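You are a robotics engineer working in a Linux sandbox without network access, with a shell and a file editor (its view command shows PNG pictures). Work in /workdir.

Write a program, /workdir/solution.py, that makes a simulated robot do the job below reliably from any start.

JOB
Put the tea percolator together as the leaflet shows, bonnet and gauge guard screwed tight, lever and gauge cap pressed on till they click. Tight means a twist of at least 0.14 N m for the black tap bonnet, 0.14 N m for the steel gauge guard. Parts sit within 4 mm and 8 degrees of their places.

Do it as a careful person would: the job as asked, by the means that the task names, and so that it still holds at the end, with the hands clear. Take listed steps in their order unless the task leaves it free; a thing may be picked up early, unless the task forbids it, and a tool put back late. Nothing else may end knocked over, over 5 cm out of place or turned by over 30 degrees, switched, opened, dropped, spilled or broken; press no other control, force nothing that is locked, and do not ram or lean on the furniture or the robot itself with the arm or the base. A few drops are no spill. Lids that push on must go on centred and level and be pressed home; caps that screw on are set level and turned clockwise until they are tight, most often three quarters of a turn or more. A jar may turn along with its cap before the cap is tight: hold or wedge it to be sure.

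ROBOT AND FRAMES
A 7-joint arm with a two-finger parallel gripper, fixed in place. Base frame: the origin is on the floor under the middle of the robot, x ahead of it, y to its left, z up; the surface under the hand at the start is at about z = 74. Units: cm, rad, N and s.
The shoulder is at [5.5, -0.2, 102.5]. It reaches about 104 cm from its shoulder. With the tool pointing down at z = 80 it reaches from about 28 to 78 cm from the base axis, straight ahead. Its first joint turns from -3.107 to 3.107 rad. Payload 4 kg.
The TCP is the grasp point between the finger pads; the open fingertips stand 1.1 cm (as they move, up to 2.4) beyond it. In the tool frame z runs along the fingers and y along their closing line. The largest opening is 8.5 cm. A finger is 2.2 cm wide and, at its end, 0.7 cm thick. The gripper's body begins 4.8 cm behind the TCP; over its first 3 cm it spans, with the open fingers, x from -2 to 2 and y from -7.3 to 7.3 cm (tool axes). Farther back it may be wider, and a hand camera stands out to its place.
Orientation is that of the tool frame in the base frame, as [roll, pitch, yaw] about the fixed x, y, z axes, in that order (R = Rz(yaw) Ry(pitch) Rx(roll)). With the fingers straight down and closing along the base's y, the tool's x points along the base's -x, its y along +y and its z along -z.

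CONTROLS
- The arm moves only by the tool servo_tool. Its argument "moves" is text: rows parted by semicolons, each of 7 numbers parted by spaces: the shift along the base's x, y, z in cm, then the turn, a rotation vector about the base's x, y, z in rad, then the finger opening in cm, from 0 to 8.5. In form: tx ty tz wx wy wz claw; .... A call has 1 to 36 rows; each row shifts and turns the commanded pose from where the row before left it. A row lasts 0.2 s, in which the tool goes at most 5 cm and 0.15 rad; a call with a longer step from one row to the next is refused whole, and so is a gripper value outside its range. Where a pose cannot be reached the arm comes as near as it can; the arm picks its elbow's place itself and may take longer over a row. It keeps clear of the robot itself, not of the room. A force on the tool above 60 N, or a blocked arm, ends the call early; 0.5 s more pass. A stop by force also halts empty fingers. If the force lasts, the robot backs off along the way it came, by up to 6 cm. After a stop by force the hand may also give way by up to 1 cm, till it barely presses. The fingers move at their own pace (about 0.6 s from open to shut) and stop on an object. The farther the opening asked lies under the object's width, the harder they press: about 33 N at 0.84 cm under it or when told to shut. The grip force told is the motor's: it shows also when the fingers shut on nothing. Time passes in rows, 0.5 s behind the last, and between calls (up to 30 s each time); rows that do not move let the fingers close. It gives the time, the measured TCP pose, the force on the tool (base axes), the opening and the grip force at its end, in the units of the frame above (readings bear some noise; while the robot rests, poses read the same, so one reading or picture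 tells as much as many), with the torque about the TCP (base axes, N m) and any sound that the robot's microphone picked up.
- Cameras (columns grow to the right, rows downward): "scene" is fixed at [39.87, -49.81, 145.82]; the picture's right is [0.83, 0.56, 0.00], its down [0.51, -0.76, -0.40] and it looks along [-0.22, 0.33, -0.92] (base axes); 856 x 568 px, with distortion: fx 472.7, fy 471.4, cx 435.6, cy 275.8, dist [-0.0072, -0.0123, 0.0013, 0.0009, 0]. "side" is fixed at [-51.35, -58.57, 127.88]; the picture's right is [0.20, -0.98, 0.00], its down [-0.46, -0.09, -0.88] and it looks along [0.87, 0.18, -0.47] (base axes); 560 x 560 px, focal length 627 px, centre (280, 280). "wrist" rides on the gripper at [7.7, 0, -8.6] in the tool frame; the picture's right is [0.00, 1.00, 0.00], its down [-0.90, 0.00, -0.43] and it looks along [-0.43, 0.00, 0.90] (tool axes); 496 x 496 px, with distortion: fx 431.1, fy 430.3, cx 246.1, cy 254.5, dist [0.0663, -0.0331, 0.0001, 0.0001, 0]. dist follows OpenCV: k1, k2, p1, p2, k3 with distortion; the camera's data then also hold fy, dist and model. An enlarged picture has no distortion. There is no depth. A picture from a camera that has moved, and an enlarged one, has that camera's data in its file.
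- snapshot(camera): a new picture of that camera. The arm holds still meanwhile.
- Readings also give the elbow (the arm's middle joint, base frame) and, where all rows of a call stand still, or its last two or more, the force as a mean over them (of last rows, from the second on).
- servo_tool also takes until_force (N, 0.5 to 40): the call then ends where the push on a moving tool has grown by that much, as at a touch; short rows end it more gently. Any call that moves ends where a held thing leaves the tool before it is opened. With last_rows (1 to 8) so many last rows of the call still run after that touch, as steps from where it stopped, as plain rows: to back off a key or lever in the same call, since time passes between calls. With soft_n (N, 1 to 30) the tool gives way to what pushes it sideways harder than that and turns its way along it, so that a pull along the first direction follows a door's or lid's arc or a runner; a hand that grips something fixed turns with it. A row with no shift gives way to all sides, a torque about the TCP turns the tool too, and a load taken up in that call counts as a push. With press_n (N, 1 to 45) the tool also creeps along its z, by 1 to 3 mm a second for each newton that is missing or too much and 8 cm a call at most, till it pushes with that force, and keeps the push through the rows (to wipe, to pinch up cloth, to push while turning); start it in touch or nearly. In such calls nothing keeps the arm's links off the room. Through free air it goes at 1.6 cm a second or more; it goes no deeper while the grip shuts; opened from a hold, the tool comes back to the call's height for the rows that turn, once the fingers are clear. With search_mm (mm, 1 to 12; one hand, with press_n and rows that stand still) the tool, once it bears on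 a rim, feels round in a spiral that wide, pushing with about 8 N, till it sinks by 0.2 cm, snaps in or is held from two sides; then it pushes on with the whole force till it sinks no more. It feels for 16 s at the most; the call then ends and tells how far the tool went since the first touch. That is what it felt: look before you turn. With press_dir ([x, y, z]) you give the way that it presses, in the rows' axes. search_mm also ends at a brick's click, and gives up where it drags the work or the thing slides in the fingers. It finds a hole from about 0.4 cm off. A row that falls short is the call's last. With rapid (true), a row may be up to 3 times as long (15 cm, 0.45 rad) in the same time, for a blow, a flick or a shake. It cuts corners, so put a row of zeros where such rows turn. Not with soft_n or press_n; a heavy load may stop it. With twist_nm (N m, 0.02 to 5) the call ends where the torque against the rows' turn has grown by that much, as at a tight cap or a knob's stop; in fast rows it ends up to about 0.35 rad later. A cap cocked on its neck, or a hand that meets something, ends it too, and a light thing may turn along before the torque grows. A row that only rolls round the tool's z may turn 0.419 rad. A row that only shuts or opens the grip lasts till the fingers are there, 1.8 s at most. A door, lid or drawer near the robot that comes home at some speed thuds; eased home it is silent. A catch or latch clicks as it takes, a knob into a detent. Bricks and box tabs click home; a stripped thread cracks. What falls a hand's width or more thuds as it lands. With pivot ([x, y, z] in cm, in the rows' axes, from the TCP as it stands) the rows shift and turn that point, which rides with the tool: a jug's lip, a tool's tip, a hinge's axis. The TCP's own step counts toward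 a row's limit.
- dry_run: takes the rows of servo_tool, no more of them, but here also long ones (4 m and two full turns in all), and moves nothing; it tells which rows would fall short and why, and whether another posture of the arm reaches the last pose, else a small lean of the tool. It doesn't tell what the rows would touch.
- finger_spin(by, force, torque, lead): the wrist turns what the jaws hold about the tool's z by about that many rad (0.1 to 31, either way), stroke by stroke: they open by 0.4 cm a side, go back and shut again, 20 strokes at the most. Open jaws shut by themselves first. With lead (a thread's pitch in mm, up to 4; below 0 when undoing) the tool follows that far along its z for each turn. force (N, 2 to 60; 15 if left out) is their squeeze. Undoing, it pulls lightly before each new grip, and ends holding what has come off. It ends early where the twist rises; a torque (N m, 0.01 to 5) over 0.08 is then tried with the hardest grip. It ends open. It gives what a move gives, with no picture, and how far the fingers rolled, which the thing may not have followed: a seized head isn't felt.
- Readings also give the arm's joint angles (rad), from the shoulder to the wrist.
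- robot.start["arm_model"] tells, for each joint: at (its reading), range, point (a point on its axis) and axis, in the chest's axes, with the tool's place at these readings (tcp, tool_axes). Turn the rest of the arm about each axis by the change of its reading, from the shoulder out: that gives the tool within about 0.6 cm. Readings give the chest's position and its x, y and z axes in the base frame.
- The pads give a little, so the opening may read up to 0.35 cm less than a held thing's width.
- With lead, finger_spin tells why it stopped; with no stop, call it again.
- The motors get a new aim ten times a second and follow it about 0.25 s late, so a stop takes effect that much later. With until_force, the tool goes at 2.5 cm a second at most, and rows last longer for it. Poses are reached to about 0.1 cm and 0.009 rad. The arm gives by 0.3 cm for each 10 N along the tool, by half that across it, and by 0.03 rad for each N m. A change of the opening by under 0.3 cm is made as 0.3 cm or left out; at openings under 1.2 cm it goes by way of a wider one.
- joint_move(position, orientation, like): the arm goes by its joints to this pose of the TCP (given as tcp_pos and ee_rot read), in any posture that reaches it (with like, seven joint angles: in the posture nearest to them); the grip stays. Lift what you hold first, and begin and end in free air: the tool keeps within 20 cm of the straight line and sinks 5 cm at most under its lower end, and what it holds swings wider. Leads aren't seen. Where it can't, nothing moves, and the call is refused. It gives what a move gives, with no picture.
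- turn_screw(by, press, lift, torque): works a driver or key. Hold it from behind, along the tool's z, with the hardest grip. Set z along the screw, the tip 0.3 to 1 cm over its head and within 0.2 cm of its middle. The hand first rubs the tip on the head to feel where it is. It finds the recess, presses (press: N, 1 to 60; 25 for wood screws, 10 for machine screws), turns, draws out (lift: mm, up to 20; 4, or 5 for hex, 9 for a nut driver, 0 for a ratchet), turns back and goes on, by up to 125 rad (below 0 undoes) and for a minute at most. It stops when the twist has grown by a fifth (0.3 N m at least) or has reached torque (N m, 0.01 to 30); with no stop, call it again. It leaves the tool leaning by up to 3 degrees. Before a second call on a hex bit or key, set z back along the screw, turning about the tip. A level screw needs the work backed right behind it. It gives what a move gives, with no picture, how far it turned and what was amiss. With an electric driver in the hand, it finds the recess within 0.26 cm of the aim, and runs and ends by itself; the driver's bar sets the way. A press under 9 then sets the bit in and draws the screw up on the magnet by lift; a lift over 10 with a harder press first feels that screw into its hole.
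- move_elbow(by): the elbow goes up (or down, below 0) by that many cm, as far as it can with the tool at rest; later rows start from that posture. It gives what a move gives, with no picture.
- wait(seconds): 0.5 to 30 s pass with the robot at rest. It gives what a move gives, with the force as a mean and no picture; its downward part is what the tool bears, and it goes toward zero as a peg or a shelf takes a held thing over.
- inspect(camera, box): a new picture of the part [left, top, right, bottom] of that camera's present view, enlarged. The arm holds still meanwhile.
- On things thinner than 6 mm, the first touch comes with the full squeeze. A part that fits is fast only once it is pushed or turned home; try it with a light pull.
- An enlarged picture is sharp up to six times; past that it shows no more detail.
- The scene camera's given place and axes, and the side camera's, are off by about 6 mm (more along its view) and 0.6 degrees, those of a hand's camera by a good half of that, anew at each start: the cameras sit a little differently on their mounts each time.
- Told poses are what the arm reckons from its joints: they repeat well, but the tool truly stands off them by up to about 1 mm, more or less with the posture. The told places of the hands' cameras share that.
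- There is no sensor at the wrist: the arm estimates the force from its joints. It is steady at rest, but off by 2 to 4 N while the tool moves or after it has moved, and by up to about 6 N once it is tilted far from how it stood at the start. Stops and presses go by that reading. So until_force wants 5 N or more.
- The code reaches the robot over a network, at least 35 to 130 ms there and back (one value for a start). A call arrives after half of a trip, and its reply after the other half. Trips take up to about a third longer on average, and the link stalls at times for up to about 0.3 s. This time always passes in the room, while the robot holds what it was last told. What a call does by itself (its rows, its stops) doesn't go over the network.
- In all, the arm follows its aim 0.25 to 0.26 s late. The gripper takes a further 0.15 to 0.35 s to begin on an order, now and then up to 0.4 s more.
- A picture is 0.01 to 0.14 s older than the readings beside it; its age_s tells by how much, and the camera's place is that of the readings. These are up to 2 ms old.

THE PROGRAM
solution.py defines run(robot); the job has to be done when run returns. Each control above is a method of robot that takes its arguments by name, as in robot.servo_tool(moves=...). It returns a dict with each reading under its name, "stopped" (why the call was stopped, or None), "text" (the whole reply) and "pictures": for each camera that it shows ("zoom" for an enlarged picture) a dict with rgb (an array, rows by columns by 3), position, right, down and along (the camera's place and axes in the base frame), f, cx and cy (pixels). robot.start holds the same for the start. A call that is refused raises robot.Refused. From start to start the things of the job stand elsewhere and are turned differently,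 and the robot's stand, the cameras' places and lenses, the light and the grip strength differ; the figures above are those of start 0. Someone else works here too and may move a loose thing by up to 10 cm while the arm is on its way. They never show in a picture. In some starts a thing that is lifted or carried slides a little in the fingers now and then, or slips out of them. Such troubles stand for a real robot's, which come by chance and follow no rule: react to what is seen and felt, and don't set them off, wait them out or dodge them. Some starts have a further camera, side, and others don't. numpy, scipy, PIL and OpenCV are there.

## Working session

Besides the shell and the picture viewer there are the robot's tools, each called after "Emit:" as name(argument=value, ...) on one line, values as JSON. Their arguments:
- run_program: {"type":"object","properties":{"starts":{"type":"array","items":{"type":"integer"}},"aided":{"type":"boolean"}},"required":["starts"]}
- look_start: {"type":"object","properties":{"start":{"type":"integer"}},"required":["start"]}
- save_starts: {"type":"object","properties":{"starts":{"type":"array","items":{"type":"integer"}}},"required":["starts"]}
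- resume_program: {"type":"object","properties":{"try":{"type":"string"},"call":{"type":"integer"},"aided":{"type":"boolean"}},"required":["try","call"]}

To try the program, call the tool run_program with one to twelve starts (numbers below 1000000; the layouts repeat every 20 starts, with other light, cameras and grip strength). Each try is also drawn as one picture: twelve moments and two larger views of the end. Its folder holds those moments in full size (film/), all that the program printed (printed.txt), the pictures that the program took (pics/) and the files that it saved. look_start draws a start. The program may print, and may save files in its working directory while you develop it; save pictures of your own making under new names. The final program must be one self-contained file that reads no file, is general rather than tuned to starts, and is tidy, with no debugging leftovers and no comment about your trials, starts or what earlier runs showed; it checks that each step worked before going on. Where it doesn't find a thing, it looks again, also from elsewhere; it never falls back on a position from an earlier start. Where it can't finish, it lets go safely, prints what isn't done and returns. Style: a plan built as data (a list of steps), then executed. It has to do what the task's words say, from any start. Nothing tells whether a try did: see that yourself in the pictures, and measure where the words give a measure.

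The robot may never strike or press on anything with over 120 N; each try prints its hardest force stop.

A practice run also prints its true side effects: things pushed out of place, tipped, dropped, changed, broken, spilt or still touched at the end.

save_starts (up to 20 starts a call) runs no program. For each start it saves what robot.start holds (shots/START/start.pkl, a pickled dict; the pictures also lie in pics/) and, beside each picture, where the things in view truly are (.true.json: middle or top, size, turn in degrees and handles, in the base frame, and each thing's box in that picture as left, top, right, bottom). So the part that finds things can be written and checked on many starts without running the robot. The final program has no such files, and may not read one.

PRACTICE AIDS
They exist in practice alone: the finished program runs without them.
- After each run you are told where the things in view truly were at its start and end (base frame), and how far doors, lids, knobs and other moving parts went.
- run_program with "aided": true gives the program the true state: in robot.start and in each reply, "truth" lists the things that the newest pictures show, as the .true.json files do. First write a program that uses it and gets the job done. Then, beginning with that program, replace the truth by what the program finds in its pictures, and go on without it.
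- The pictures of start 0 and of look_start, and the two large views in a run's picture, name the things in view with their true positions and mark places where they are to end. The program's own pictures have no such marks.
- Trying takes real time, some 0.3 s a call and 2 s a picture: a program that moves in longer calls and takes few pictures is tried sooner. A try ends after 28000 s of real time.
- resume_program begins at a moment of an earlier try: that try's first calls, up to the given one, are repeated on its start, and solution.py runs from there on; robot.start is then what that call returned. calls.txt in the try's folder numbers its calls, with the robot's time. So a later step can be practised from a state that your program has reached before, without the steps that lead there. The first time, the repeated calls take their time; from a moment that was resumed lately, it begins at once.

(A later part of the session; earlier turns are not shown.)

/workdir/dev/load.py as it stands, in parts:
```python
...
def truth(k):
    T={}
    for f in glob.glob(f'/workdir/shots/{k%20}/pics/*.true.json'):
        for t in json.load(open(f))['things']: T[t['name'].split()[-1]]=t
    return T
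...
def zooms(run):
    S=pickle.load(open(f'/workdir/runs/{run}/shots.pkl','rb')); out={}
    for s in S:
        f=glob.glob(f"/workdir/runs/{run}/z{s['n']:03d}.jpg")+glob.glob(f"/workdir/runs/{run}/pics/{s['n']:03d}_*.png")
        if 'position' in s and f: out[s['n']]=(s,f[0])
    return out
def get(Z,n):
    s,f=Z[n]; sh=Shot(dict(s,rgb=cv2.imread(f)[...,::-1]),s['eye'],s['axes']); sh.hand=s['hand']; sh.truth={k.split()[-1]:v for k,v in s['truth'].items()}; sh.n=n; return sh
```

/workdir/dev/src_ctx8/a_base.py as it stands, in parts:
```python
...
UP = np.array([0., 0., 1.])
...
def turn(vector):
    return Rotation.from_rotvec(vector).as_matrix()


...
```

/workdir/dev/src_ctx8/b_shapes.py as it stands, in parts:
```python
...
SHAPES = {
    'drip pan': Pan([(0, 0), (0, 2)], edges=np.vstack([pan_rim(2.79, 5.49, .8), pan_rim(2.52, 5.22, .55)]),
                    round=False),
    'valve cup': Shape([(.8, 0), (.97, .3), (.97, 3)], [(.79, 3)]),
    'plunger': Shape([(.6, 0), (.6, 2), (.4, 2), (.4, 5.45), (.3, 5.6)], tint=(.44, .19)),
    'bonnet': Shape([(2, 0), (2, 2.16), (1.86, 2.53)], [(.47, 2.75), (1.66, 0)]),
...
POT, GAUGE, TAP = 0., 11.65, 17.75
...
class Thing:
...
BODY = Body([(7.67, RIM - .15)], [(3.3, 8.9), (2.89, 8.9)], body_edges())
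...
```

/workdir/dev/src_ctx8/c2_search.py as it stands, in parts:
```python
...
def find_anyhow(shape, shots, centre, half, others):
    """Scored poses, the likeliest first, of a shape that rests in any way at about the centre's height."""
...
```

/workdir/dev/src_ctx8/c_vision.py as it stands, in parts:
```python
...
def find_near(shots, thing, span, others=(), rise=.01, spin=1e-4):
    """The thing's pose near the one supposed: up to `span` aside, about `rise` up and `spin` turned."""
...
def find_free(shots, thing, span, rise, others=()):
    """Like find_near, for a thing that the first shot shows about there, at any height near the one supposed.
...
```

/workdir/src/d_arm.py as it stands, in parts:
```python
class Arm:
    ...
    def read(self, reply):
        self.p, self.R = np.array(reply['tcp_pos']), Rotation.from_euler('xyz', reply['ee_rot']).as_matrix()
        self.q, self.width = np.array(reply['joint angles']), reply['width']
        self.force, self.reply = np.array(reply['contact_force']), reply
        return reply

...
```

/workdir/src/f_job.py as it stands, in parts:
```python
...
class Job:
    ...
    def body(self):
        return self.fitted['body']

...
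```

Emit:
run_program(starts=[135,202,206,208,214,217,72,205,211,213], aided=true)

```text
start 135: the program ran to its end; ended at 274 s after 147 calls; force stops 0; side effects: none; picture: runs/048_start135/film.png
truly, at the start (base frame, cm): tea percolator middle [30.7, -32.1, 85.2], turned -135.0 degrees; white valve cup middle [28.2, -56.2, 75.9], turned -137.0 degrees; brass plunger middle [10.3, -38.7, 77.2], turned -137.0 degrees; orange gauge seal middle [13.3, -70.0, 75.2], turned -137.0 degrees; clear gauge tube middle [6.0, -42.9, 78.7], turned -137.0 degrees; steel riser stem middle [-1.8, -50.6, 80.8], turned -137.0 degrees; steel tea basket middle [65.5, -13.2, 76.4], turned 160.0 degrees; steel basket cover middle [55.9, -26.1, 75.7], turned -132.0 degrees; percolator lid middle [47.6, -9.1, 76.8], turned -132.0 degrees; grey drip pan middle [17.7, -51.7, 75.4], turned -137.0 degrees; black tap bonnet middle [22.4, -61.0, 75.8], turned -137.0 degrees; red tap lever middle [17.9, -65.6, 77.5], turned -137.0 degrees; steel gauge guard middle [6.7, -53.1, 78.9], turned -137.0 degrees; blue gauge cap middle [1.9, -57.8, 75.9], turned -137.0 degrees; teal parts tray middle [52.8, -13.8, 74.7], turned -132.0 degrees
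truly, at the end (base frame, cm): tea percolator middle [30.7, -32.1, 85.2], turned -135.0 degrees; white valve cup middle [28.2, -56.2, 75.9], turned -137.0 degrees; brass plunger middle [10.3, -38.7, 77.2], turned -137.0 degrees; orange gauge seal middle [13.3, -70.0, 75.2], turned -137.0 degrees; clear gauge tube middle [6.0, -42.9, 78.7], turned -137.0 degrees; steel riser stem middle [-1.8, -50.6, 80.8], turned -137.0 degrees; steel tea basket middle [65.5, -13.2, 76.4], turned 160.0 degrees; steel basket cover middle [55.9, -26.1, 75.7], turned -132.0 degrees; percolator lid middle [47.6, -9.1, 76.8], turned -132.0 degrees; grey drip pan middle [21.7, -25.7, 76.1], turned -135.0 degrees; black tap bonnet middle [22.4, -61.0, 75.8], turned -137.0 degrees; red tap lever middle [17.9, -65.6, 77.5], turned -137.0 degrees; steel gauge guard middle [6.7, -53.1, 78.9], turned -137.0 degrees; blue gauge cap middle [1.9, -57.8, 75.9], turned -137.0 degrees; teal parts tray middle [12.4, -54.0, 75.1], turned -137.0 degrees
MISPLACED 4
drip pan: it is not seen in its place; trying again
drip pan: it is not seen in its place; trying again
real 218 calls 147 q3 0.81 jumps 0 drip pan [-0.11  1.84 -0.  ] tilt 3 yaw 0.0 age 0; valve cup [-26.27  18.81  -9.8 ] tilt 0 yaw 0 age 0; plunger [ -1.24

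start 202: the program ran to its end; ended at 215 s after 125 calls; force stops 0; side effects: none; picture: runs/048_start202/film.png
truly, at the start (base frame, cm): tea percolator middle [38.6, -40.4, 85.2], turned -132.0 degrees; white valve cup middle [35.7, -62.6, 75.9], turned -135.0 degrees; brass plunger middle [17.3, -45.6, 77.2], turned -135.0 degrees; orange gauge seal middle [21.2, -76.7, 75.2], turned -135.0 degrees; clear gauge tube middle [13.1, -49.8, 78.7], turned -135.0 degrees; steel riser stem middle [5.5, -57.8, 80.8], turned -135.0 degrees; steel tea basket middle [75.6, -20.9, 76.4], turned 51.0 degrees; steel basket cover middle [65.1, -32.1, 75.7], turned 25.0 degrees; percolator lid middle [56.7, -14.2, 76.8], turned -134.0 degrees; grey drip pan middle [25.1, -58.3, 75.4], turned -135.0 degrees; black tap bonnet middle [30.1, -67.5, 75.8], turned -135.0 degrees; red tap lever middle [25.6, -72.3, 77.5], turned -135.0 degrees; steel gauge guard middle [14.2, -60.1, 78.9], turned -135.0 degrees; blue gauge cap middle [9.4, -64.8, 75.9], turned -135.0 degrees; teal parts tray middle [61.7, -19.0, 74.7], turned -134.0 degrees
truly, at the end (base frame, cm): tea percolator middle [38.6, -40.4, 85.2], turned -132.0 degrees; white valve cup middle [35.7, -62.6, 75.9], turned -135.0 degrees; brass plunger middle [17.3, -45.6, 77.2], turned -135.0 degrees; orange gauge seal middle [21.2, -76.7, 75.2], turned -135.0 degrees; clear gauge tube middle [13.1, -49.8, 78.7], turned -135.0 degrees; steel riser stem middle [5.5, -57.8, 80.8], turned -135.0 degrees; steel tea basket middle [75.6, -20.9, 76.4], turned 51.0 degrees; steel basket cover middle [65.1, -32.1, 75.7], turned 25.0 degrees; percolator lid middle [56.7, -14.2, 76.8], turned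 -134.0 degrees; grey drip pan middle [30.6, -33.0, 75.8], turned -132.0 degrees; black tap bonnet middle [30.1, -67.5, 75.8], turned -135.0 degrees; red tap lever middle [25.6, -72.3, 77.5], turned -135.0 degrees; steel gauge guard middle [14.2, -60.1, 78.9], turned -135.0 degrees; blue gauge cap middle [9.4, -64.8, 75.9], turned -135.0 degrees; teal parts tray middle [19.8, -60.8, 75.1], turned -135.0 degrees
MISPLACED 2
drip pan: it is not seen in its place; trying again
real 198 calls 125 q3 0.58 jumps 0 valve cup [-23.7   18.44  -9.8 ] tilt 0 yaw 0 age 0; plunger [  1.35  18.12 -10.6 ] tilt 0 yaw 0 age 0; bonnet [-22.82

start 206: the program ran to its end; ended at 114 s after 72 calls; force stops 0; side effects: none; picture: runs/048_start206/film.png
truly, at the start (base frame, cm): tea percolator middle [39.5, -1.0, 85.2], turned -90.0 degrees; white valve cup middle [54.5, -19.0, 75.9], turned -90.0 degrees; brass plunger middle [29.5, -20.0, 77.2], turned -90.0 degrees; orange gauge seal middle [54.2, -39.3, 75.2], turned -90.0 degrees; clear gauge tube middle [29.5, -26.0, 78.7], turned -90.0 degrees; steel riser stem middle [29.8, -37.0, 80.8], turned -90.0 degrees; steel tea basket middle [52.8, 33.4, 76.4], turned -90.0 degrees; steel basket cover middle [54.1, 21.1, 75.7], turned -150.0 degrees; percolator lid middle [35.3, 26.2, 76.8], turned -90.0 degrees; grey drip pan middle [44.0, -23.5, 75.4], turned -90.0 degrees; black tap bonnet middle [54.0, -26.5, 75.8], turned -90.0 degrees; red tap lever middle [54.2, -33.0, 77.5], turned -90.0 degrees; steel gauge guard middle [37.5, -32.5, 78.9], turned -90.0 degrees; blue gauge cap middle [37.5, -39.2, 75.9], turned -90.0 degrees; teal parts tray middle [42.0, -29.0, 75.1], turned -90.0 degrees
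truly, at the end (base frame, cm): tea percolator middle [39.5, -1.0, 85.2], turned -90.0 degrees; white valve cup middle [54.5, -19.0, 75.9], turned -90.0 degrees; brass plunger middle [29.5, -20.0, 77.2], turned -90.0 degrees; orange gauge seal middle [54.2, -39.3, 75.2], turned -90.0 degrees; clear gauge tube middle [29.5, -26.0, 78.7], turned -90.0 degrees; steel riser stem middle [29.8, -37.0, 80.8], turned -90.0 degrees; steel tea basket middle [52.8, 33.4, 76.4], turned -90.0 degrees; steel basket cover middle [54.1, 21.1, 75.7], turned -150.0 degrees; percolator lid middle [35.3, 26.2, 76.8], turned -90.0 degrees; grey drip pan middle [28.5, -1.3, 76.1], turned -89.0 degrees; black tap bonnet middle [54.0, -26.5, 75.8], turned -90.0 degrees; red tap lever middle [54.2, -33.0, 77.5], turned -90.0 degrees; steel gauge guard middle [37.5, -32.5, 78.9], turned -90.0 degrees; blue gauge cap middle [37.5, -39.2, 75.9], turned -90.0 degrees; teal parts tray middle [42.0, -29.0, 75.1], turned -90.0 degrees; teal parts tray middle [42.3, 26.3, 74.7], turned -90.0 degrees
MISPLACED 0
real 146 calls 72 q3 1.15 jumps 0 drip pan [ 0.   0.3 -0. ] tilt 3 yaw 1.0 age 0; valve cup [-26.   18.   -9.8] tilt 0 yaw 0 age 0; plunger [ -1.   19.  -

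start 208: the program ran to its end; ended at 217 s after 122 calls; force stops 0; side effects: none; picture: runs/048_start208/film.png
truly, at the start (base frame, cm): tea percolator middle [27.2, -35.7, 85.2], turned -135.0 degrees; white valve cup middle [25.6, -58.6, 75.9], turned -135.0 degrees; brass plunger middle [7.1, -41.8, 77.2], turned -135.0 degrees; orange gauge seal middle [11.1, -72.9, 75.2], turned -135.0 degrees; clear gauge tube middle [2.9, -46.0, 78.7], turned -135.0 degrees; steel riser stem middle [-4.6, -54.1, 80.8], turned -135.0 degrees; steel tea basket middle [60.1, -18.2, 76.4], turned 157.0 degrees; steel basket cover middle [51.3, -30.0, 75.7], turned -135.0 degrees; percolator lid middle [43.8, -12.7, 76.8], turned -135.0 degrees; grey drip pan middle [15.0, -54.4, 75.4], turned -135.0 degrees; black tap bonnet middle [20.0, -63.6, 75.8], turned -135.0 degrees; red tap lever middle [15.6, -68.4, 77.5], turned -135.0 degrees; steel gauge guard middle [4.0, -56.3, 78.9], turned -135.0 degrees; blue gauge cap middle [-0.7, -61.0, 75.9], turned -135.0 degrees; teal parts tray middle [9.7, -56.9, 75.1], turned -135.0 degrees
truly, at the end (base frame, cm): tea percolator middle [27.2, -35.7, 85.2], turned -135.0 degrees; white valve cup middle [25.6, -58.6, 75.9], turned -135.0 degrees; brass plunger middle [7.1, -41.8, 77.2], turned -135.0 degrees; orange gauge seal middle [11.1, -72.9, 75.2], turned -135.0 degrees; clear gauge tube middle [2.9, -46.0, 78.7], turned -135.0 degrees; steel riser stem middle [-4.6, -54.1, 80.8], turned -135.0 degrees; steel tea basket middle [60.1, -18.2, 76.4], turned 157.0 degrees; steel basket cover middle [51.3, -30.0, 75.7], turned -135.0 degrees; percolator lid middle [43.8, -12.7, 76.8], turned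 -135.0 degrees; grey drip pan middle [19.4, -28.0, 75.8], turned -135.0 degrees; black tap bonnet middle [20.0, -63.6, 75.8], turned -135.0 degrees; red tap lever middle [15.6, -68.4, 77.5], turned -135.0 degrees; steel gauge guard middle [4.0, -56.3, 78.9], turned -135.0 degrees; blue gauge cap middle [-0.7, -61.0, 75.9], turned -135.0 degrees; teal parts tray middle [9.7, -56.9, 75.1], turned -135.0 degrees; teal parts tray middle [48.8, -17.7, 74.7], turned -135.0 degrees
MISPLACED 3
drip pan: it is not seen in its place; trying again
real 199 calls 122 q3 0.55 jumps 0 valve cup [-26.06  17.32  -9.8 ] tilt 0 yaw 0 age 0; plunger [ -1.1   18.53 -10.6 ] tilt 0 yaw 0 age 0; bonnet [-25.64

start 214: the program ran to its end; ended at 369 s after 188 calls; force stops 0; side effects: none; picture: runs/048_start214/film.png
truly, at the start (base frame, cm): tea percolator middle [42.7, -0.7, 85.2], turned -89.0 degrees; white valve cup middle [54.5, -19.0, 75.9], turned -90.0 degrees; brass plunger middle [29.5, -20.0, 77.2], turned -90.0 degrees; orange gauge seal middle [54.2, -39.3, 75.2], turned -90.0 degrees; clear gauge tube middle [29.5, -26.0, 78.7], turned -90.0 degrees; steel riser stem middle [29.8, -37.0, 80.8], turned -90.0 degrees; steel tea basket middle [52.5, 34.4, 76.4], turned -88.0 degrees; steel basket cover middle [54.3, 19.7, 75.7], turned -149.0 degrees; percolator lid middle [35.2, 26.8, 76.8], turned -88.0 degrees; grey drip pan middle [44.0, -23.5, 75.4], turned -90.0 degrees; black tap bonnet middle [54.0, -26.5, 75.8], turned -90.0 degrees; red tap lever middle [54.2, -33.0, 77.5], turned -90.0 degrees; steel gauge guard middle [37.5, -32.5, 78.9], turned -90.0 degrees; blue gauge cap middle [37.5, -39.2, 75.9], turned -90.0 degrees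; teal parts tray middle [42.0, -29.0, 75.1], turned -90.0 degrees
truly, at the end (base frame, cm): tea percolator middle [42.7, -0.7, 85.2], turned -89.0 degrees; white valve cup middle [54.5, -19.0, 75.9], turned -90.0 degrees; brass plunger middle [29.5, -20.0, 77.2], turned -90.0 degrees; orange gauge seal middle [54.2, -39.3, 75.2], turned -90.0 degrees; clear gauge tube middle [29.5, -26.0, 78.7], turned -90.0 degrees; steel riser stem middle [29.8, -37.0, 80.8], turned -90.0 degrees; steel tea basket middle [52.5, 34.4, 76.4], turned -88.0 degrees; steel basket cover middle [54.3, 19.7, 75.7], turned -149.0 degrees; percolator lid middle [35.2, 26.8, 76.8], turned -88.0 degrees; grey drip pan middle [31.8, 1.9, 76.1], turned -90.0 degrees; black tap bonnet middle [54.0, -26.5, 75.8], turned -90.0 degrees; red tap lever middle [54.2, -33.0, 77.5], turned -90.0 degrees; steel gauge guard middle [37.5, -32.5, 78.9], turned -90.0 degrees; blue gauge cap middle [37.5, -39.2, 75.9], turned -90.0 degrees; teal parts tray middle [42.0, -29.0, 75.1], turned -90.0 degrees; teal parts tray middle [42.2, 27.1, 74.7], turned -88.0 degrees
MISPLACED 4
drip pan: it is not seen in its place; trying again
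SLID drip pan [-0.72  0.01  2.03] [-2.15  0.03 -0.78] 3 # 112
drip pan: it is not seen in its place; trying again
drip pan: it has slipped out; trying again
DROPPED drip pan [31.8  3.2 81. ] [] # 160
real 265 calls 188 q3 1.64 jumps 0 drip pan [-0.15 -2.79 -0.  ] tilt 3 yaw -1.0 age 0; valve cup [-22.48  18.5   -9.8 ] tilt 0 yaw 0 age 0; plunger [  2.53

start 217: the program ran to its end; ended at 225 s after 122 calls; force stops 0; side effects: none; picture: runs/048_start217/film.png
truly, at the start (base frame, cm): tea percolator middle [39.5, -6.0, 85.2], turned -90.0 degrees; white valve cup middle [54.5, -24.0, 75.9], turned -90.0 degrees; brass plunger middle [29.5, -25.0, 77.2], turned -90.0 degrees; orange gauge seal middle [54.2, -44.3, 75.2], turned -90.0 degrees; clear gauge tube middle [29.5, -31.0, 78.7], turned -90.0 degrees; steel riser stem middle [29.8, -42.0, 80.8], turned -90.0 degrees; steel tea basket middle [50.1, 33.5, 76.4], turned -45.0 degrees; steel basket cover middle [53.9, 18.2, 75.7], turned -84.0 degrees; percolator lid middle [35.7, 23.1, 76.8], turned -84.0 degrees; grey drip pan middle [44.0, -28.5, 75.4], turned -90.0 degrees; black tap bonnet middle [54.0, -31.5, 75.8], turned -90.0 degrees; red tap lever middle [54.2, -38.0, 77.5], turned -90.0 degrees; steel gauge guard middle [37.5, -37.5, 78.9], turned -90.0 degrees; blue gauge cap middle [37.5, -44.2, 75.9], turned -90.0 degrees; teal parts tray middle [42.0, -34.0, 75.1], turned -90.0 degrees
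truly, at the end (base frame, cm): tea percolator middle [39.5, -6.0, 85.2], turned -90.0 degrees; white valve cup middle [54.5, -24.0, 75.9], turned -90.0 degrees; brass plunger middle [29.5, -25.0, 77.2], turned -90.0 degrees; orange gauge seal middle [54.2, -44.3, 75.2], turned -90.0 degrees; clear gauge tube middle [29.5, -31.0, 78.7], turned -90.0 degrees; steel riser stem middle [29.8, -42.0, 80.8], turned -90.0 degrees; steel tea basket middle [50.1, 33.5, 76.4], turned -45.0 degrees; steel basket cover middle [53.9, 18.2, 75.7], turned -84.0 degrees; percolator lid middle [35.7, 23.1, 76.8], turned -84.0 degrees; grey drip pan middle [28.5, -6.0, 75.8], turned -90.0 degrees; black tap bonnet middle [54.0, -31.5, 75.8], turned -90.0 degrees; red tap lever middle [54.2, -38.0, 77.5], turned -90.0 degrees; steel gauge guard middle [37.5, -37.5, 78.9], turned -90.0 degrees; blue gauge cap middle [37.5, -44.2, 75.9], turned -90.0 degrees; teal parts tray middle [42.0, -34.0, 75.1], turned -90.0 degrees
MISPLACED 0
drip pan: it is not seen in its place; trying again
real 195 calls 122 q3 0.95 jumps 0 valve cup [-26.   18.   -9.8] tilt 0 yaw 0 age 0; plunger [ -1.   19.  -10.6] tilt 0 yaw 0 age 0; bonnet [-25.5  25.5 -1

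start 72: the program ran to its end; ended at 213 s after 125 calls; force stops 0; side effects: none; picture: runs/048_start72/film.png
truly, at the start (base frame, cm): tea percolator middle [40.4, -0.7, 85.2], turned -92.0 degrees; white valve cup middle [54.5, -19.0, 75.9], turned -90.0 degrees; brass plunger middle [29.5, -20.0, 77.2], turned -90.0 degrees; orange gauge seal middle [54.2, -39.3, 75.2], turned -90.0 degrees; clear gauge tube middle [29.5, -26.0, 78.7], turned -90.0 degrees; steel riser stem middle [29.8, -37.0, 80.8], turned -90.0 degrees; steel tea basket middle [52.5, 37.5, 76.4], turned -84.0 degrees; steel basket cover middle [54.1, 23.6, 75.7], turned -84.0 degrees; percolator lid middle [35.9, 28.6, 76.8], turned -84.0 degrees; grey drip pan middle [44.0, -23.5, 75.4], turned -90.0 degrees; black tap bonnet middle [54.0, -26.5, 75.8], turned -90.0 degrees; red tap lever middle [54.2, -33.0, 77.5], turned -90.0 degrees; steel gauge guard middle [37.5, -32.5, 78.9], turned -90.0 degrees; blue gauge cap middle [37.5, -39.2, 75.9], turned -90.0 degrees; teal parts tray middle [42.0, -29.0, 75.1], turned -90.0 degrees
truly, at the end (base frame, cm): tea percolator middle [40.4, -0.7, 85.2], turned -92.0 degrees; white valve cup middle [54.5, -19.0, 75.9], turned -90.0 degrees; brass plunger middle [29.5, -20.0, 77.2], turned -90.0 degrees; orange gauge seal middle [54.2, -39.3, 75.2], turned -90.0 degrees; clear gauge tube middle [29.5, -26.0, 78.7], turned -90.0 degrees; steel riser stem middle [29.8, -37.0, 80.8], turned -90.0 degrees; steel tea basket middle [52.5, 37.5, 76.4], turned -84.0 degrees; steel basket cover middle [54.1, 23.6, 75.7], turned -84.0 degrees; percolator lid middle [35.9, 28.6, 76.8], turned -84.0 degrees; grey drip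 pan middle [29.5, -0.4, 75.8], turned -92.0 degrees; black tap bonnet middle [54.0, -26.5, 75.8], turned -90.0 degrees; red tap lever middle [54.2, -33.0, 77.5], turned -90.0 degrees; steel gauge guard middle [37.5, -32.5, 78.9], turned -90.0 degrees; blue gauge cap middle [37.5, -39.2, 75.9], turned -90.0 degrees; teal parts tray middle [42.0, -29.0, 75.1], turned -90.0 degrees
MISPLACED 1
drip pan: it is not seen in its place; trying again
real 202 calls 125 q3 0.87 jumps 0 valve cup [-25.73  17.8   -9.8 ] tilt 0 yaw 0 age 0; plunger [ -0.78  19.67 -10.6 ] tilt 0 yaw 0 age 0; bonnet [-25.49

start 205: the program ran to its end; ended at 309 s after 168 calls; force stops 0; side effects: none; picture: runs/048_start205/film.png
truly, at the start (base frame, cm): tea percolator middle [39.5, -1.0, 85.2], turned -90.0 degrees; white valve cup middle [54.9, -18.9, 75.9], turned -90.0 degrees; brass plunger middle [29.9, -19.8, 77.2], turned -90.0 degrees; orange gauge seal middle [54.5, -39.2, 75.2], turned -90.0 degrees; clear gauge tube middle [29.9, -25.8, 78.7], turned -90.0 degrees; steel riser stem middle [30.2, -36.8, 80.8], turned -90.0 degrees; steel tea basket middle [53.0, 33.9, 76.4], turned -90.0 degrees; steel basket cover middle [53.8, 21.4, 75.7], turned -143.0 degrees; percolator lid middle [35.5, 26.9, 76.8], turned -90.0 degrees; grey drip pan middle [44.4, -23.3, 75.4], turned -90.0 degrees; black tap bonnet middle [54.4, -26.4, 75.8], turned -90.0 degrees; red tap lever middle [54.6, -32.9, 77.5], turned -90.0 degrees; steel gauge guard middle [37.9, -32.3, 78.9], turned -90.0 degrees; blue gauge cap middle [37.8, -39.0, 75.9], turned -90.0 degrees; teal parts tray middle [42.5, 26.9, 74.7], turned -90.0 degrees
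truly, at the end (base frame, cm): tea percolator middle [39.4, -1.0, 85.2], turned -90.0 degrees; white valve cup middle [54.9, -18.9, 75.9], turned -90.0 degrees; brass plunger middle [29.9, -19.8, 77.2], turned -90.0 degrees; orange gauge seal middle [54.5, -39.2, 75.2], turned -90.0 degrees; clear gauge tube middle [29.9, -25.8, 78.7], turned -90.0 degrees; steel riser stem middle [30.2, -36.8, 80.8], turned -90.0 degrees; steel tea basket middle [53.0, 33.9, 76.4], turned -90.0 degrees; percolator lid middle [35.5, 26.9, 76.8], turned -90.0 degrees; grey drip pan middle [28.5, -0.8, 76.0], turned -90.0 degrees; black tap bonnet middle [54.4, -26.4, 75.8], turned -90.0 degrees; red tap lever middle [54.6, -32.9, 77.5], turned -90.0 degrees; steel gauge guard middle [37.9, -32.3, 78.9], turned -90.0 degrees; blue gauge cap middle [37.8, -39.0, 75.9], turned -90.0 degrees; teal parts tray middle [42.4, -28.8, 75.1], turned -90.0 degrees; teal parts tray middle [42.5, 26.9, 74.7], turned -90.0 degrees
MISPLACED 2
drip pan: it is not seen in its place; trying again
SLID drip pan [ 0.31  0.   -0.56] [-0.11  0.02  0.21] 5 # 112
drip pan: it is caught; trying again
real 234 calls 168 q3 1.89 jumps 0 valve cup [-26.5  17.9  -9.8] tilt 0 yaw 0 age 0; plunger [ -1.5  18.8 -10.6] tilt 0 yaw 0 age 0; bonnet [-26.   25.4 -1

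start 211: the program ran to its end; ended at 212 s after 121 calls; force stops 0; side effects: none; picture: runs/048_start211/film.png
truly, at the start (base frame, cm): tea percolator middle [34.3, -28.6, 85.2], turned -135.0 degrees; white valve cup middle [32.2, -52.0, 75.9], turned -135.0 degrees; brass plunger middle [13.8, -35.0, 77.2], turned -135.0 degrees; orange gauge seal middle [17.6, -66.1, 75.2], turned -135.0 degrees; clear gauge tube middle [9.6, -39.2, 78.7], turned -135.0 degrees; steel riser stem middle [2.0, -47.2, 80.8], turned -135.0 degrees; steel tea basket middle [68.7, -10.0, 76.4], turned 12.0 degrees; steel basket cover middle [61.6, -21.3, 75.7], turned 132.0 degrees; percolator lid middle [50.9, -5.6, 76.8], turned -135.0 degrees; grey drip pan middle [21.6, -47.7, 75.4], turned -135.0 degrees; black tap bonnet middle [26.5, -56.9, 75.8], turned -135.0 degrees; red tap lever middle [22.1, -61.7, 77.5], turned -135.0 degrees; steel gauge guard middle [10.6, -49.5, 78.9], turned -135.0 degrees; blue gauge cap middle [5.9, -54.2, 75.9], turned -135.0 degrees; teal parts tray middle [16.3, -50.2, 75.1], turned -135.0 degrees
truly, at the end (base frame, cm): tea percolator middle [34.3, -28.6, 85.2], turned -135.0 degrees; white valve cup middle [32.2, -52.0, 75.9], turned -135.0 degrees; brass plunger middle [13.8, -35.0, 77.2], turned -135.0 degrees; orange gauge seal middle [17.6, -66.1, 75.2], turned -135.0 degrees; clear gauge tube middle [9.6, -39.2, 78.7], turned -135.0 degrees; steel riser stem middle [2.0, -47.2, 80.8], turned -135.0 degrees; steel tea basket middle [68.7, -10.0, 76.4], turned 12.0 degrees; steel basket cover middle [61.6, -21.3, 75.7], turned 132.0 degrees; percolator lid middle [50.9, -5.6, 76.8], turned -135.0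 degrees; grey drip pan middle [26.6, -20.9, 75.8], turned -135.0 degrees; black tap bonnet middle [26.5, -56.9, 75.8], turned -135.0 degrees; red tap lever middle [22.1, -61.7, 77.5], turned -135.0 degrees; steel gauge guard middle [10.6, -49.5, 78.9], turned -135.0 degrees; blue gauge cap middle [5.9, -54.2, 75.9], turned -135.0 degrees; teal parts tray middle [16.3, -50.2, 75.1], turned -135.0 degrees; teal parts tray middle [55.9, -10.6, 74.7], turned -135.0 degrees
MISPLACED 3
drip pan: it is not seen in its place; trying again
real 188 calls 121 q3 0.56 jumps 0 valve cup [-26.06  18.03  -9.8 ] tilt 0 yaw 0 age 0; plunger [ -1.03  19.02 -10.6 ] tilt 0 yaw 0 age 0; bonnet [-25.5

start 213: the program ran to its end; ended at 114 s after 74 calls; force stops 0; side effects: none; picture: runs/048_start213/film.png
truly, at the start (base frame, cm): tea percolator middle [36.0, -37.0, 85.2], turned -132.0 degrees; white valve cup middle [32.2, -59.0, 75.9], turned -135.0 degrees; brass plunger middle [13.8, -42.1, 77.2], turned -135.0 degrees; orange gauge seal middle [17.6, -73.2, 75.2], turned -135.0 degrees; clear gauge tube middle [9.6, -46.3, 78.7], turned -135.0 degrees; steel riser stem middle [2.0, -54.3, 80.8], turned -135.0 degrees; steel tea basket middle [68.7, -17.0, 76.4], turned 38.0 degrees; steel basket cover middle [57.7, -30.5, 75.7], turned -150.0 degrees; percolator lid middle [50.9, -12.7, 76.8], turned -135.0 degrees; grey drip pan middle [21.6, -54.8, 75.4], turned -135.0 degrees; black tap bonnet middle [26.5, -64.0, 75.8], turned -135.0 degrees; red tap lever middle [22.1, -68.7, 77.5], turned -135.0 degrees; steel gauge guard middle [10.6, -56.6, 78.9], turned -135.0 degrees; blue gauge cap middle [5.9, -61.3, 75.9], turned -135.0 degrees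; teal parts tray middle [16.3, -57.3, 75.1], turned -135.0 degrees; teal parts tray middle [55.9, -17.6, 74.7], turned -135.0 degrees
truly, at the end (base frame, cm): tea percolator middle [36.0, -37.0, 85.2], turned -132.0 degrees; white valve cup middle [32.2, -59.0, 75.9], turned -135.0 degrees; brass plunger middle [13.8, -42.1, 77.2], turned -135.0 degrees; orange gauge seal middle [17.6, -73.2, 75.2], turned -135.0 degrees; clear gauge tube middle [9.6, -46.3, 78.7], turned -135.0 degrees; steel riser stem middle [2.0, -54.3, 80.8], turned -135.0 degrees; steel tea basket middle [68.7, -17.0, 76.4], turned 38.0 degrees; steel basket cover middle [57.7, -30.5, 75.7], turned -150.0 degrees; percolator lid middle [50.9, -12.7, 76.8], turned -135.0 degrees; grey drip pan middle [28.1, -29.6, 75.8], turned -132.0 degrees; black tap bonnet middle [26.5, -64.0, 75.8], turned -135.0 degrees; red tap lever middle [22.1, -68.7, 77.5], turned -135.0 degrees; steel gauge guard middle [10.6, -56.6, 78.9], turned -135.0 degrees; blue gauge cap middle [5.9, -61.3, 75.9], turned -135.0 degrees; teal parts tray middle [16.3, -57.3, 75.1], turned -135.0 degrees; teal parts tray middle [55.9, -17.6, 74.7], turned -135.0 degrees
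MISPLACED 0
real 167 calls 74 q3 0.75 jumps 0 drip pan [-0.18 -0.21 -0.  ] tilt 0 yaw 0.0 age 0; valve cup [-22.9   18.89  -9.8 ] tilt 0 yaw 0 age 0; plunger [  2.09
```

```bash
cd /workdir; for d in runs/048_start{135,214,206,205,213}; do echo == $d; grep -E 'examine|TROUBLE|STEP|released|^close|in hand|touch|NUDGED|^choose' $d/log.txt | cut -c1-210; done
```

```text
== runs/048_start135
STEP drip pan 0 real 5.251
choose drip pan 0.0 [0.    3.938 2.96 ] 5.6 (43, 10) (45, 10) 1.092 0.706
examine drip pan [ 17.742 -51.663  74.39 ] [ 0.055 -0.042 -0.01 ] 133.352 0.897 1 err [ 0.04  0.04 -0.01] tilt 0
examine drip pan [ 17.736 -51.66   74.366] [-0.006  0.003 -0.025] 133.512 0.859 1 err [ 0.04  0.04 -0.03] tilt 0
in hand drip pan [ 0.014 -0.     0.057] 1.151 0.842 true offset [ 0.057 -0.028  0.012] 0 w 5.6 28.4
examine drip pan [ 21.295 -25.801  74.803] [-1.705 -1.412  0.003] 134.182 0.782 1 err [-0.21 -0.1  -0.3 ] tilt 3
examine drip pan [ 21.497 -25.628  74.809] [0.203 0.174 0.005] 134.383 0.71 1 err [-0.    0.07 -0.29] tilt 3
released drip pan 1.948 0.71
TROUBLE it is not seen in its place # 70
STEP drip pan 1 real 149.616
close drip pan False [(0.48, 2)] [ 22.759 -24.418  75.999] err [ 1.26  1.28 -0.1 ] tilt 3
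choose drip pan 0.0 [ 0.    -4.071  3.007] 5.6 (-135, 14) (-135, 14) 1.124 0.723
examine drip pan [ 22.758 -24.445  75.014] [-0.002 -0.027  0.015] 135.138 0.628 1 err [ 1.26  1.25 -0.09] tilt 3
examine drip pan [ 22.774 -24.4    75.035] [0.016 0.045 0.021] 135.934 0.709 1 err [ 1.27  1.3  -0.06] tilt 3
touch drip pan [0.115 0.007 1.   ] 0.8
examine drip pan [ 21.649 -25.742  74.8  ] [-1.351 -1.377  0.   ] 135.296 0.697 1 err [-0.05 -0.04 -0.3 ] tilt 3
examine drip pan [ 21.739 -25.623  74.799] [ 0.09   0.118 -0.001] 134.616 0.642 1 err [ 0.04  0.08 -0.3 ] tilt 3
released drip pan 1.782 0.642
TROUBLE it is not seen in its place # 118
STEP drip pan 2 real 197.296
close drip pan False [(0.45, 4)] [ 23.012 -24.369  75.923] err [ 1.31  1.33 -0.18] tilt 3
== runs/048_start214
STEP drip pan 0 real 6.409
choose drip pan 0.0 [0.    3.938 2.96 ] 5.6 (-90, 10) (-90, 10) 1.141 0.716
examine drip pan [ 43.901 -23.523  74.379] [ 0.011 -0.022 -0.021] -0.178 0.734 1 err [-0.1  -0.02 -0.02] tilt 0
examine drip pan [ 43.966 -23.532  74.386] [ 0.066 -0.008  0.007] -0.118 0.741 1 err [-0.03 -0.03 -0.01] tilt 0
in hand drip pan [-0.003  0.    -0.003] 0.431 0.696 true offset [-0.034 -0.05  -0.086] 0 w 5.59 34.1
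examine drip pan [31.594  1.249 74.799] [-0.2    2.127 -0.001] 0.592 0.882 1 err [-0.01 -0.05 -0.3 ] tilt 3
examine drip pan [31.585  1.248 74.795] [-0.009 -0.001 -0.003] 0.315 0.712 1 err [-0.02 -0.05 -0.3 ] tilt 3
released drip pan 2.136 0.712
TROUBLE it is not seen in its place # 72
STEP drip pan 1 real 166.787
close drip pan False [(0.5, 1)] [31.656 -1.39  76.03 ] err [ 0.06 -2.69 -0.07] tilt 3
choose drip pan 0.0 [0.    4.202 3.043] 5.6 (-90, 18) (-90, 18) 1.116 0.715
examine drip pan [31.474 -0.946 75.026] [-0.182  0.444 -0.004] 0.509 0.457 1 err [-0.13 -2.25 -0.07] tilt 3
examine drip pan [31.2   -0.999 75.1  ] [-0.274 -0.053  0.074] 1.98 0.309 1 err [-0.4 -2.3 -0. ] tilt 3
touch drip pan [ 0.04  -0.01   1.017] 0.8
in hand drip pan [-0.788  0.01   2.008] -4.171 0.315 true offset [-2.15   0.028 -0.778] 3 w 5.59 34.3
examine drip pan [31.799  1.36  74.8  ] [0.007 2.235 0.   ] -0.105 0.81 1 err [-0.   -0.04 -0.3 ] tilt 3
examine drip pan [31.76   1.377 74.8  ] [-0.039  0.017 -0.   ] -0.044 0.712 1 err [-0.04 -0.02 -0.3 ] tilt 3
released drip pan 2.252 0.712
TROUBLE it is not seen in its place # 120
STEP drip pan 2 real 212.434
close drip pan False [(0.56, 3)] [31.825 -1.053 75.956] err [ 0.02 -2.45 -0.14] tilt 3
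choose drip pan 0.0 [0.    4.202 3.043] 5.6 (-90, 15) (-90, 18) 1.116 0.715
examine drip pan [31.819 -0.907 74.957] [-0.016  0.097 -0.   ] -0.322 0.531 1 err [ 0.01 -2.36 -0.14] tilt 3
examine drip pan [31.792 -0.637 75.12 ] [-0.027  0.27   0.163] -1.979 0.567 1 err [-0.02 -2.09  0.02] tilt 3
TROUBLE it has slipped out # 159
STEP drip pan 3 real 245.219
close drip pan False [(0.52, 4)] [31.807 -1.019 75.958] err [ 0.01 -2.92 -0.14] tilt 3
== runs/048_start206
STEP drip pan 0 real 9.075
choose drip pan 0.0 [ 0.    -4.071  3.007] 5.6 (90, 14) (91, 14) 0.9 0.71
examine drip pan [ 44.12  -23.457  74.412] [ 0.073 -0.018  0.012] -0.082 0.923 1 err [0.12 0.04 0.01] tilt 0
examine drip pan [ 44.072 -23.507  74.358] [-0.049 -0.05  -0.053] 0.142 0.798 1 err [ 0.07 -0.01 -0.04] tilt 0
in hand drip pan [0.001 0.    0.006] 1.039 0.879 true offset [-0.023 -0.112 -0.086] 0 w 5.62 38.6
examine drip pan [28.56  -1.242 74.804] [ 0.02  -0.284  0.004] 0.678 0.756 1 err [ 0.06  0.06 -0.3 ] tilt 3
examine drip pan [28.557 -1.166 74.806] [-0.003  0.076  0.002] 0.514 0.615 1 err [ 0.06  0.13 -0.29] tilt 3
released drip pan 0.21 0.615
== runs/048_start205
STEP drip pan 0 real 9.662
choose drip pan 0.0 [ 0.    -4.071  3.007] 5.6 (90, 14) (90, 14) 0.873 0.71
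examine drip pan [ 44.437 -23.371  74.403] [ 0.192 -0.104  0.003] -0.343 0.821 1 err [ 0.04 -0.07  0.  ] tilt 0
examine drip pan [ 44.441 -23.392  74.404] [ 0.004 -0.021  0.001] -0.203 0.853 1 err [ 0.04 -0.09  0.  ] tilt 0
in hand drip pan [-0.007 -0.     0.012] 0.612 0.9 true offset [ 0.112 -0.004 -0.038] 0 w 5.6 41.4
examine drip pan [28.59  -1.888 74.801] [ 0.073 -0.91   0.001] 0.605 0.423 1 err [-0.01  0.31 -0.3 ] tilt 3
examine drip pan [28.638 -2.216 74.805] [ 0.049 -0.329  0.005] -0.072 0.637 1 err [ 0.04 -0.02 -0.29] tilt 3
released drip pan 1.244 0.637
TROUBLE it is not seen in its place # 70
STEP drip pan 1 real 159.44
close drip pan False [(0.49, 3)] [28.584 -1.753 76.254] err [-0.02  0.45  0.15] tilt 3
choose drip pan 0.0 [0.    4.392 3.077] 5.6 (-90, 22) (-90, 24) 1.116 0.714
examine drip pan [28.613 -2.183 75.246] [ 0.06  -0.466 -0.01 ] 0.518 0.731 1 err [ 0.04 -0.02  0.14] tilt 3
examine drip pan [28.659 -2.251 75.187] [ 0.046 -0.067 -0.059] -0.772 0.828 1 err [ 0.09 -0.09  0.09] tilt 3
touch drip pan [0.021 0.057 1.534] 0.8
in hand drip pan [ 0.496  0.    -0.499] 11.087 0.613 true offset [-0.112  0.024  0.206] 5 w 5.6 41.6
NUDGED drip pan [-0.002 -0.225  2.039] 0.8
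TROUBLE it is caught # 116
STEP drip pan 2 real 198.094
close drip pan False [(0.54, 2)] [28.479 -1.341 75.592] err [-0.02 -0.44 -0.21] tilt 0
choose drip pan 0.0 [ 0.    -4.202  3.043] 5.6 (90, 18) (90, 18) 0.973 0.71
examine drip pan [28.501 -1.039 74.4  ] [ 0.021  0.302 -0.   ] 0.343 0.703 1 err [ 0.   -0.14 -0.4 ] tilt 0
examine drip pan [28.211 -1.086 74.443] [-0.289 -0.048  0.043] 0.492 0.486 1 err [-0.29 -0.19 -0.36] tilt 0
touch drip pan [-0.032  0.029  0.908] 0.8
examine drip pan [28.496 -0.669 74.804] [-0.005  0.282  0.004] 0.128 0.824 1 err [-0.    0.13 -0.2 ] tilt 3
examine drip pan [28.489 -0.765 74.809] [-0.007 -0.096  0.005] 0.118 0.699 1 err [-0.01  0.03 -0.19] tilt 3
released drip pan 0.187 0.699
== runs/048_start213
STEP drip pan 0 real 5.539
choose drip pan 0.0 [ 0.    -3.938  2.96 ] 5.6 (-135, 10) (-132, 10) 1.144 0.726
examine drip pan [ 21.556 -54.793  74.389] [ 0.071  0.052 -0.011] 134.966 0.77 1 err [-0.04  0.01 -0.01] tilt 0
examine drip pan [ 21.54  -54.85   74.364] [-0.016 -0.056 -0.025] 135.062 0.768 1 err [-0.06 -0.05 -0.04] tilt 0
in hand drip pan [0.014 0.    0.032] 1.082 0.685 true offset [0.031 0.046 0.051] 0 w 5.61 39.1
examine drip pan [ 27.923 -29.845  74.799] [ 0.008 -0.176 -0.001] 137.871 0.62 1 err [-0.18 -0.24 -0.  ] tilt 0
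examine drip pan [ 28.101 -29.638  74.803] [0.179 0.206 0.003] 138.292 0.708 1 err [ 0.   -0.04  0.  ] tilt 0
released drip pan 0.189 0.708
```

```bash
cd /workdir; cat > /tmp/p2.py <<'E'
exec(open('/workdir/dev/load.py').read())
import re
for d in sorted(glob.glob('/workdir/runs/048_*'))+sorted(glob.glob('/workdir/runs/046_*')):
    run=os.path.basename(d); Z=zooms(run); L=open(d+'/log.txt').read().split('\n')
    ns=sorted(int(os.path.basename(f)[1:4]) for f in glob.glob(d+'/o*_drip_pan.jpg'))
    ex=[l for l in L if l.startswith('examine drip')]
    k=int(run.split('start')[1])
    for n,l in zip(ns,ex):
        sh=get(Z,n)
        if sh.hand[0][2]<83 or abs(sh.hand[1][2,2])<.999 or (n+1) in ns: continue
        v=[np.array(x.split(),float) for x in re.findall(r'\[([^]]*)\]',l)]; yaw=float(l.split(']')[2].split()[0])
        t=sh.truth['percolator']; R=turn(np.radians(t[1]+270)*UP); body=Thing(BODY,np.r_[t[0][:2],74]-R[:,0]*6.75,R)
        goal=v[0]-v[1]; th=Thing(SHAPES['drip pan'],v[0],turn(np.radians(yaw)*UP))
        tp=sh.truth['pan']
        a,sa=find_near([sh],th,.3,[body],.3,.05)
        b,sb=find_free([sh],th,.3,.3,[body])
        print(run,n,'true',np.round((np.array(tp[0])-body.p)@R-(TAP,0,1.8),2),tp[2],'| near z',round(a.p[2]-74.8,2),np.round(a.middle-tp[0],2),round(sa,2),'| free z',round(b.p[2]-74.8,2),round(np.degrees(b.tilt),1),np.round(b.middle-tp[0],2),round(sb,2))
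E
python3 /tmp/p2.py
```

```text
048_start135 70 true [0.03 1.98 0.3 ] 3 | near z 0.18 [ 0.03  0.08 -0.12] 0.66 | free z 0.27 2.0 [-0.01  0.07 -0.03] 0.67
048_start135 118 true [-0.11  1.84  0.3 ] 3 | near z -0.02 [-0.07 -0.01 -0.32] 0.61 | free z 0.14 5.9 [-0.06  0.03 -0.16] 0.79
048_start202 71 true [0.1  0.98 0.3 ] 3 | near z 0.14 [-0.01  0.03 -0.16] 0.67 | free z 0.3 3.2 [-0.03 -0.03 -0.01] 0.81
048_start202 122 true [-0.1  -0.15 -0.  ] 0 | near z 0.06 [0.   0.08 0.06] 0.82 | free z -0.21 3.9 [-0.08  0.11 -0.21] 0.77
048_start205 70 true [-0.1  1.2  0.3] 3 | near z 0.13 [ 0.06  0.08 -0.17] 0.55 | free z 0.22 1.1 [ 0.05  0.   -0.08] 0.7
048_start205 165 true [-0.1 -0.2  0.2] 3 | near z 0.3 [-0.01 -0.07  0.1 ] 0.75 | free z 0.33 3.7 [0.02 0.09 0.13] 0.82
048_start206 69 true [0.  0.3 0.3] 3 | near z 0.21 [ 0.08  0.05 -0.09] 0.74 | free z 0.27 1.0 [ 0.09  0.03 -0.03] 0.75
048_start208 71 true [ 0.1 -1.2  0.3] 3 | near z 0.21 [ 0.06  0.14 -0.09] 0.69 | free z 0.31 3.2 [0.01 0.06 0.01] 0.87
048_start208 119 true [-0.04  0.07 -0.  ] 0 | near z 0.02 [0.   0.04 0.02] 0.73 | free z 0.02 0.3 [-0.    0.04  0.02] 0.71
048_start211 71 true [-0.11 -0.99  0.3 ] 3 | near z 0.24 [ 0.03  0.05 -0.06] 0.71 | free z 0.31 4.0 [0.09 0.06 0.01] 0.76
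048_start211 118 true [-0.11 -0.   -0.  ] 0 | near z -0.21 [-0.14  0.06 -0.21] 0.62 | free z -0.11 3.7 [-0.16  0.08 -0.11] 0.81
048_start213 71 true [-0.18 -0.21 -0.  ] 0 | near z 0.09 [-0.   -0.05  0.09] 0.71 | free z 0.15 3.4 [-0.04  0.01  0.15] 0.77
048_start214 72 true [ 0.06 -2.19  0.3 ] 3 | near z -0.08 [-0.02 -0.03 -0.38] 0.71 | free z 0.05 2.7 [ 0.03 -0.   -0.25] 0.67
048_start214 120 true [-0.14 -2.29  0.3 ] 3 | near z -0.01 [-0.04 -0.02 -0.31] 0.7 | free z 0.13 5.5 [-0.1   0.03 -0.18] 0.76
048_start217 72 true [0.1 0.4 0.3] 3 | near z 0.17 [-0.13  0.08 -0.13] 0.7 | free z 0.33 2.3 [-0.11  0.04  0.03] 0.81
048_start217 119 true [ 0.  0. -0.] 0 | near z 0.01 [0.03 0.02 0.01] 0.74 | free z 0.02 1.0 [0.02 0.02 0.02] 0.76
048_start72 71 true [-0.17 -0.62  0.3 ] 3 | near z 0.32 [-0.    0.1   0.02] 0.76 | free z 0.36 3.0 [0.01 0.06 0.06] 0.79
048_start72 122 true [-0.1   0.08 -0.  ] 0 | near z 0.07 [-0.03  0.02  0.07] 0.79 | free z 0.03 1.0 [-0.05  0.03  0.03] 0.81
046_start135 120 true [-0.11 -0.   -0.  ] 0 | near z 0.02 [-0.05  0.01  0.02] 0.79 | free z 0.03 0.7 [-0.04  0.02  0.03] 0.78
046_start135 201 true [-0.18 -0.07 -0.  ] 0 | near z 0.02 [-0.05 -0.02  0.02] 0.69 | free z 0.02 1.4 [-0.05 -0.    0.02] 0.7
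046_start205 276 true [ 0.   0.1 -0. ] 0 | near z 0.08 [0.09 0.06 0.08] 0.85 | free z 0.08 1.7 [0.11 0.07 0.08] 0.85
046_start205 322 true [-0.1  0.  -0. ] 0 | near z 0.12 [-0.03 -0.03  0.12] 0.81 | free z 0.25 4.2 [-0.14 -0.11  0.25] 0.78
046_start208 182 true [-0.04 -0.07 -0.  ] 0 | near z 0.16 [-0.08  0.03  0.16] 0.83 | free z -0.11 1.8 [-0.05  0.03 -0.11] 0.79
046_start208 337 true [-0.04 -0.07 -0.  ] 0 | near z 0.13 [0.04 0.01 0.13] 0.75 | free z -0.1 4.1 [-0.04  0.03 -0.1 ] 0.77
046_start214 177 true [-0.2   0.01 -0.  ] 0 | near z 0.06 [-0.09  0.    0.06] 0.77 | free z 0.42 2.3 [-0.15 -0.01  0.42] 0.75
```

```bash
cd /workdir; cat > /tmp/p3.py <<'E'
exec(open('/workdir/dev/load.py').read())
import re
for d in sorted(glob.glob('/workdir/runs/048_*')):
    run=os.path.basename(d); Z=zooms(run)
    for f in sorted(glob.glob(d+'/o*_close.jpg')):
        n=int(os.path.basename(f)[1:4]); ks=[k for k in sorted(Z) if k<=n][-3:]
        shots=[get(Z,k) for k in ks]; sh=shots[-1]
        t=sh.truth['percolator']; R=turn(np.radians(t[1]+270)*UP); body=Thing(BODY,np.r_[t[0][:2],74]-R[:,0]*6.75,R)
        tp=sh.truth['pan']; c=body.p+R@(TAP,0,.8); t0=time.time()
        found=find_anyhow(SHAPES['drip pan'],shots,c,7,[body])
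        print(run,n,'true',np.round((np.array(tp[0])-body.p)@R-(TAP,0,1.8),2),tp[2],[(round(s,2),np.round((th.middle-tp[0])@R,2).tolist()) for s,th in found[:3]],round(time.time()-t0,1))
E
python3 /tmp/p3.py
```

```text
048_start135 88 true [0.03 1.98 0.3 ] 3 [(0.7, [-0.04, 0.01, -0.09]), (0.7, [-0.01, 0.02, -0.13]), (0.69, [0.0, 1.93, 0.16])] 8.9
048_start135 136 true [-0.11  1.84  0.3 ] 3 [(0.76, [0.01, -0.05, -0.05]), (0.74, [-0.03, 0.02, -0.18]), (0.72, [0.01, 1.82, 0.11])] 8.1
048_start202 89 true [0.1  0.98 0.3 ] 3 [(0.89, [0.04, 0.03, -0.03]), (0.88, [0.04, 0.03, -0.03]), (0.85, [0.04, 0.02, -0.07])] 7.8
048_start205 88 true [-0.1  1.2  0.3] 3 [(0.79, [-0.08, 0.02, -0.02]), (0.72, [-0.07, 0.05, 0.08]), (0.69, [-0.08, 3.89, 0.37])] 7.9
048_start205 134 true [-0.1 -0.1 -0. ] 0 [(0.86, [0.01, -0.04, 0.04]), (0.86, [0.01, -0.03, 0.04]), (0.86, [0.01, -0.04, 0.04])] 7.9
048_start208 89 true [ 0.1 -1.2  0.3] 3 [(0.86, [0.05, -0.05, -0.02]), (0.69, [0.06, -0.0, 0.17]), (0.67, [0.01, -0.03, -0.26])] 7.9
048_start211 89 true [-0.11 -0.99  0.3 ] 3 [(0.81, [-0.01, 0.02, -0.0]), (0.78, [0.02, -0.02, 0.05]), (0.67, [-0.04, 0.05, -0.09])] 7.8
048_start214 90 true [ 0.06 -2.19  0.3 ] 3 [(0.86, [-0.05, -0.01, 0.04]), (0.85, [-0.05, -0.01, 0.04]), (0.76, [-0.09, 0.02, -0.1])] 7.6
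048_start214 138 true [-0.14 -2.29  0.3 ] 3 [(0.85, [-0.03, 0.0, 0.01]), (0.84, [-0.03, 0.0, 0.0]), (0.84, [-0.04, 0.0, 0.01])] 7.7
048_start214 177 true [-0.15 -2.79  0.3 ] 3 [(0.85, [-0.02, 0.08, 0.04]), (0.74, [-0.05, 0.11, -0.09]), (0.71, [-0.1, -2.77, 0.29])] 7.6
048_start217 90 true [0.1 0.4 0.3] 3 [(0.86, [0.01, -0.05, -0.07]), (0.84, [0.01, -0.05, -0.07]), (0.73, [0.11, -0.01, -0.06])] 7.7
048_start72 89 true [-0.17 -0.62  0.3 ] 3 [(0.78, [-0.02, -0.01, 0.01]), (0.78, [-0.02, -0.01, 0.01]), (0.78, [-0.02, -0.01, 0.01])] 7.9
```

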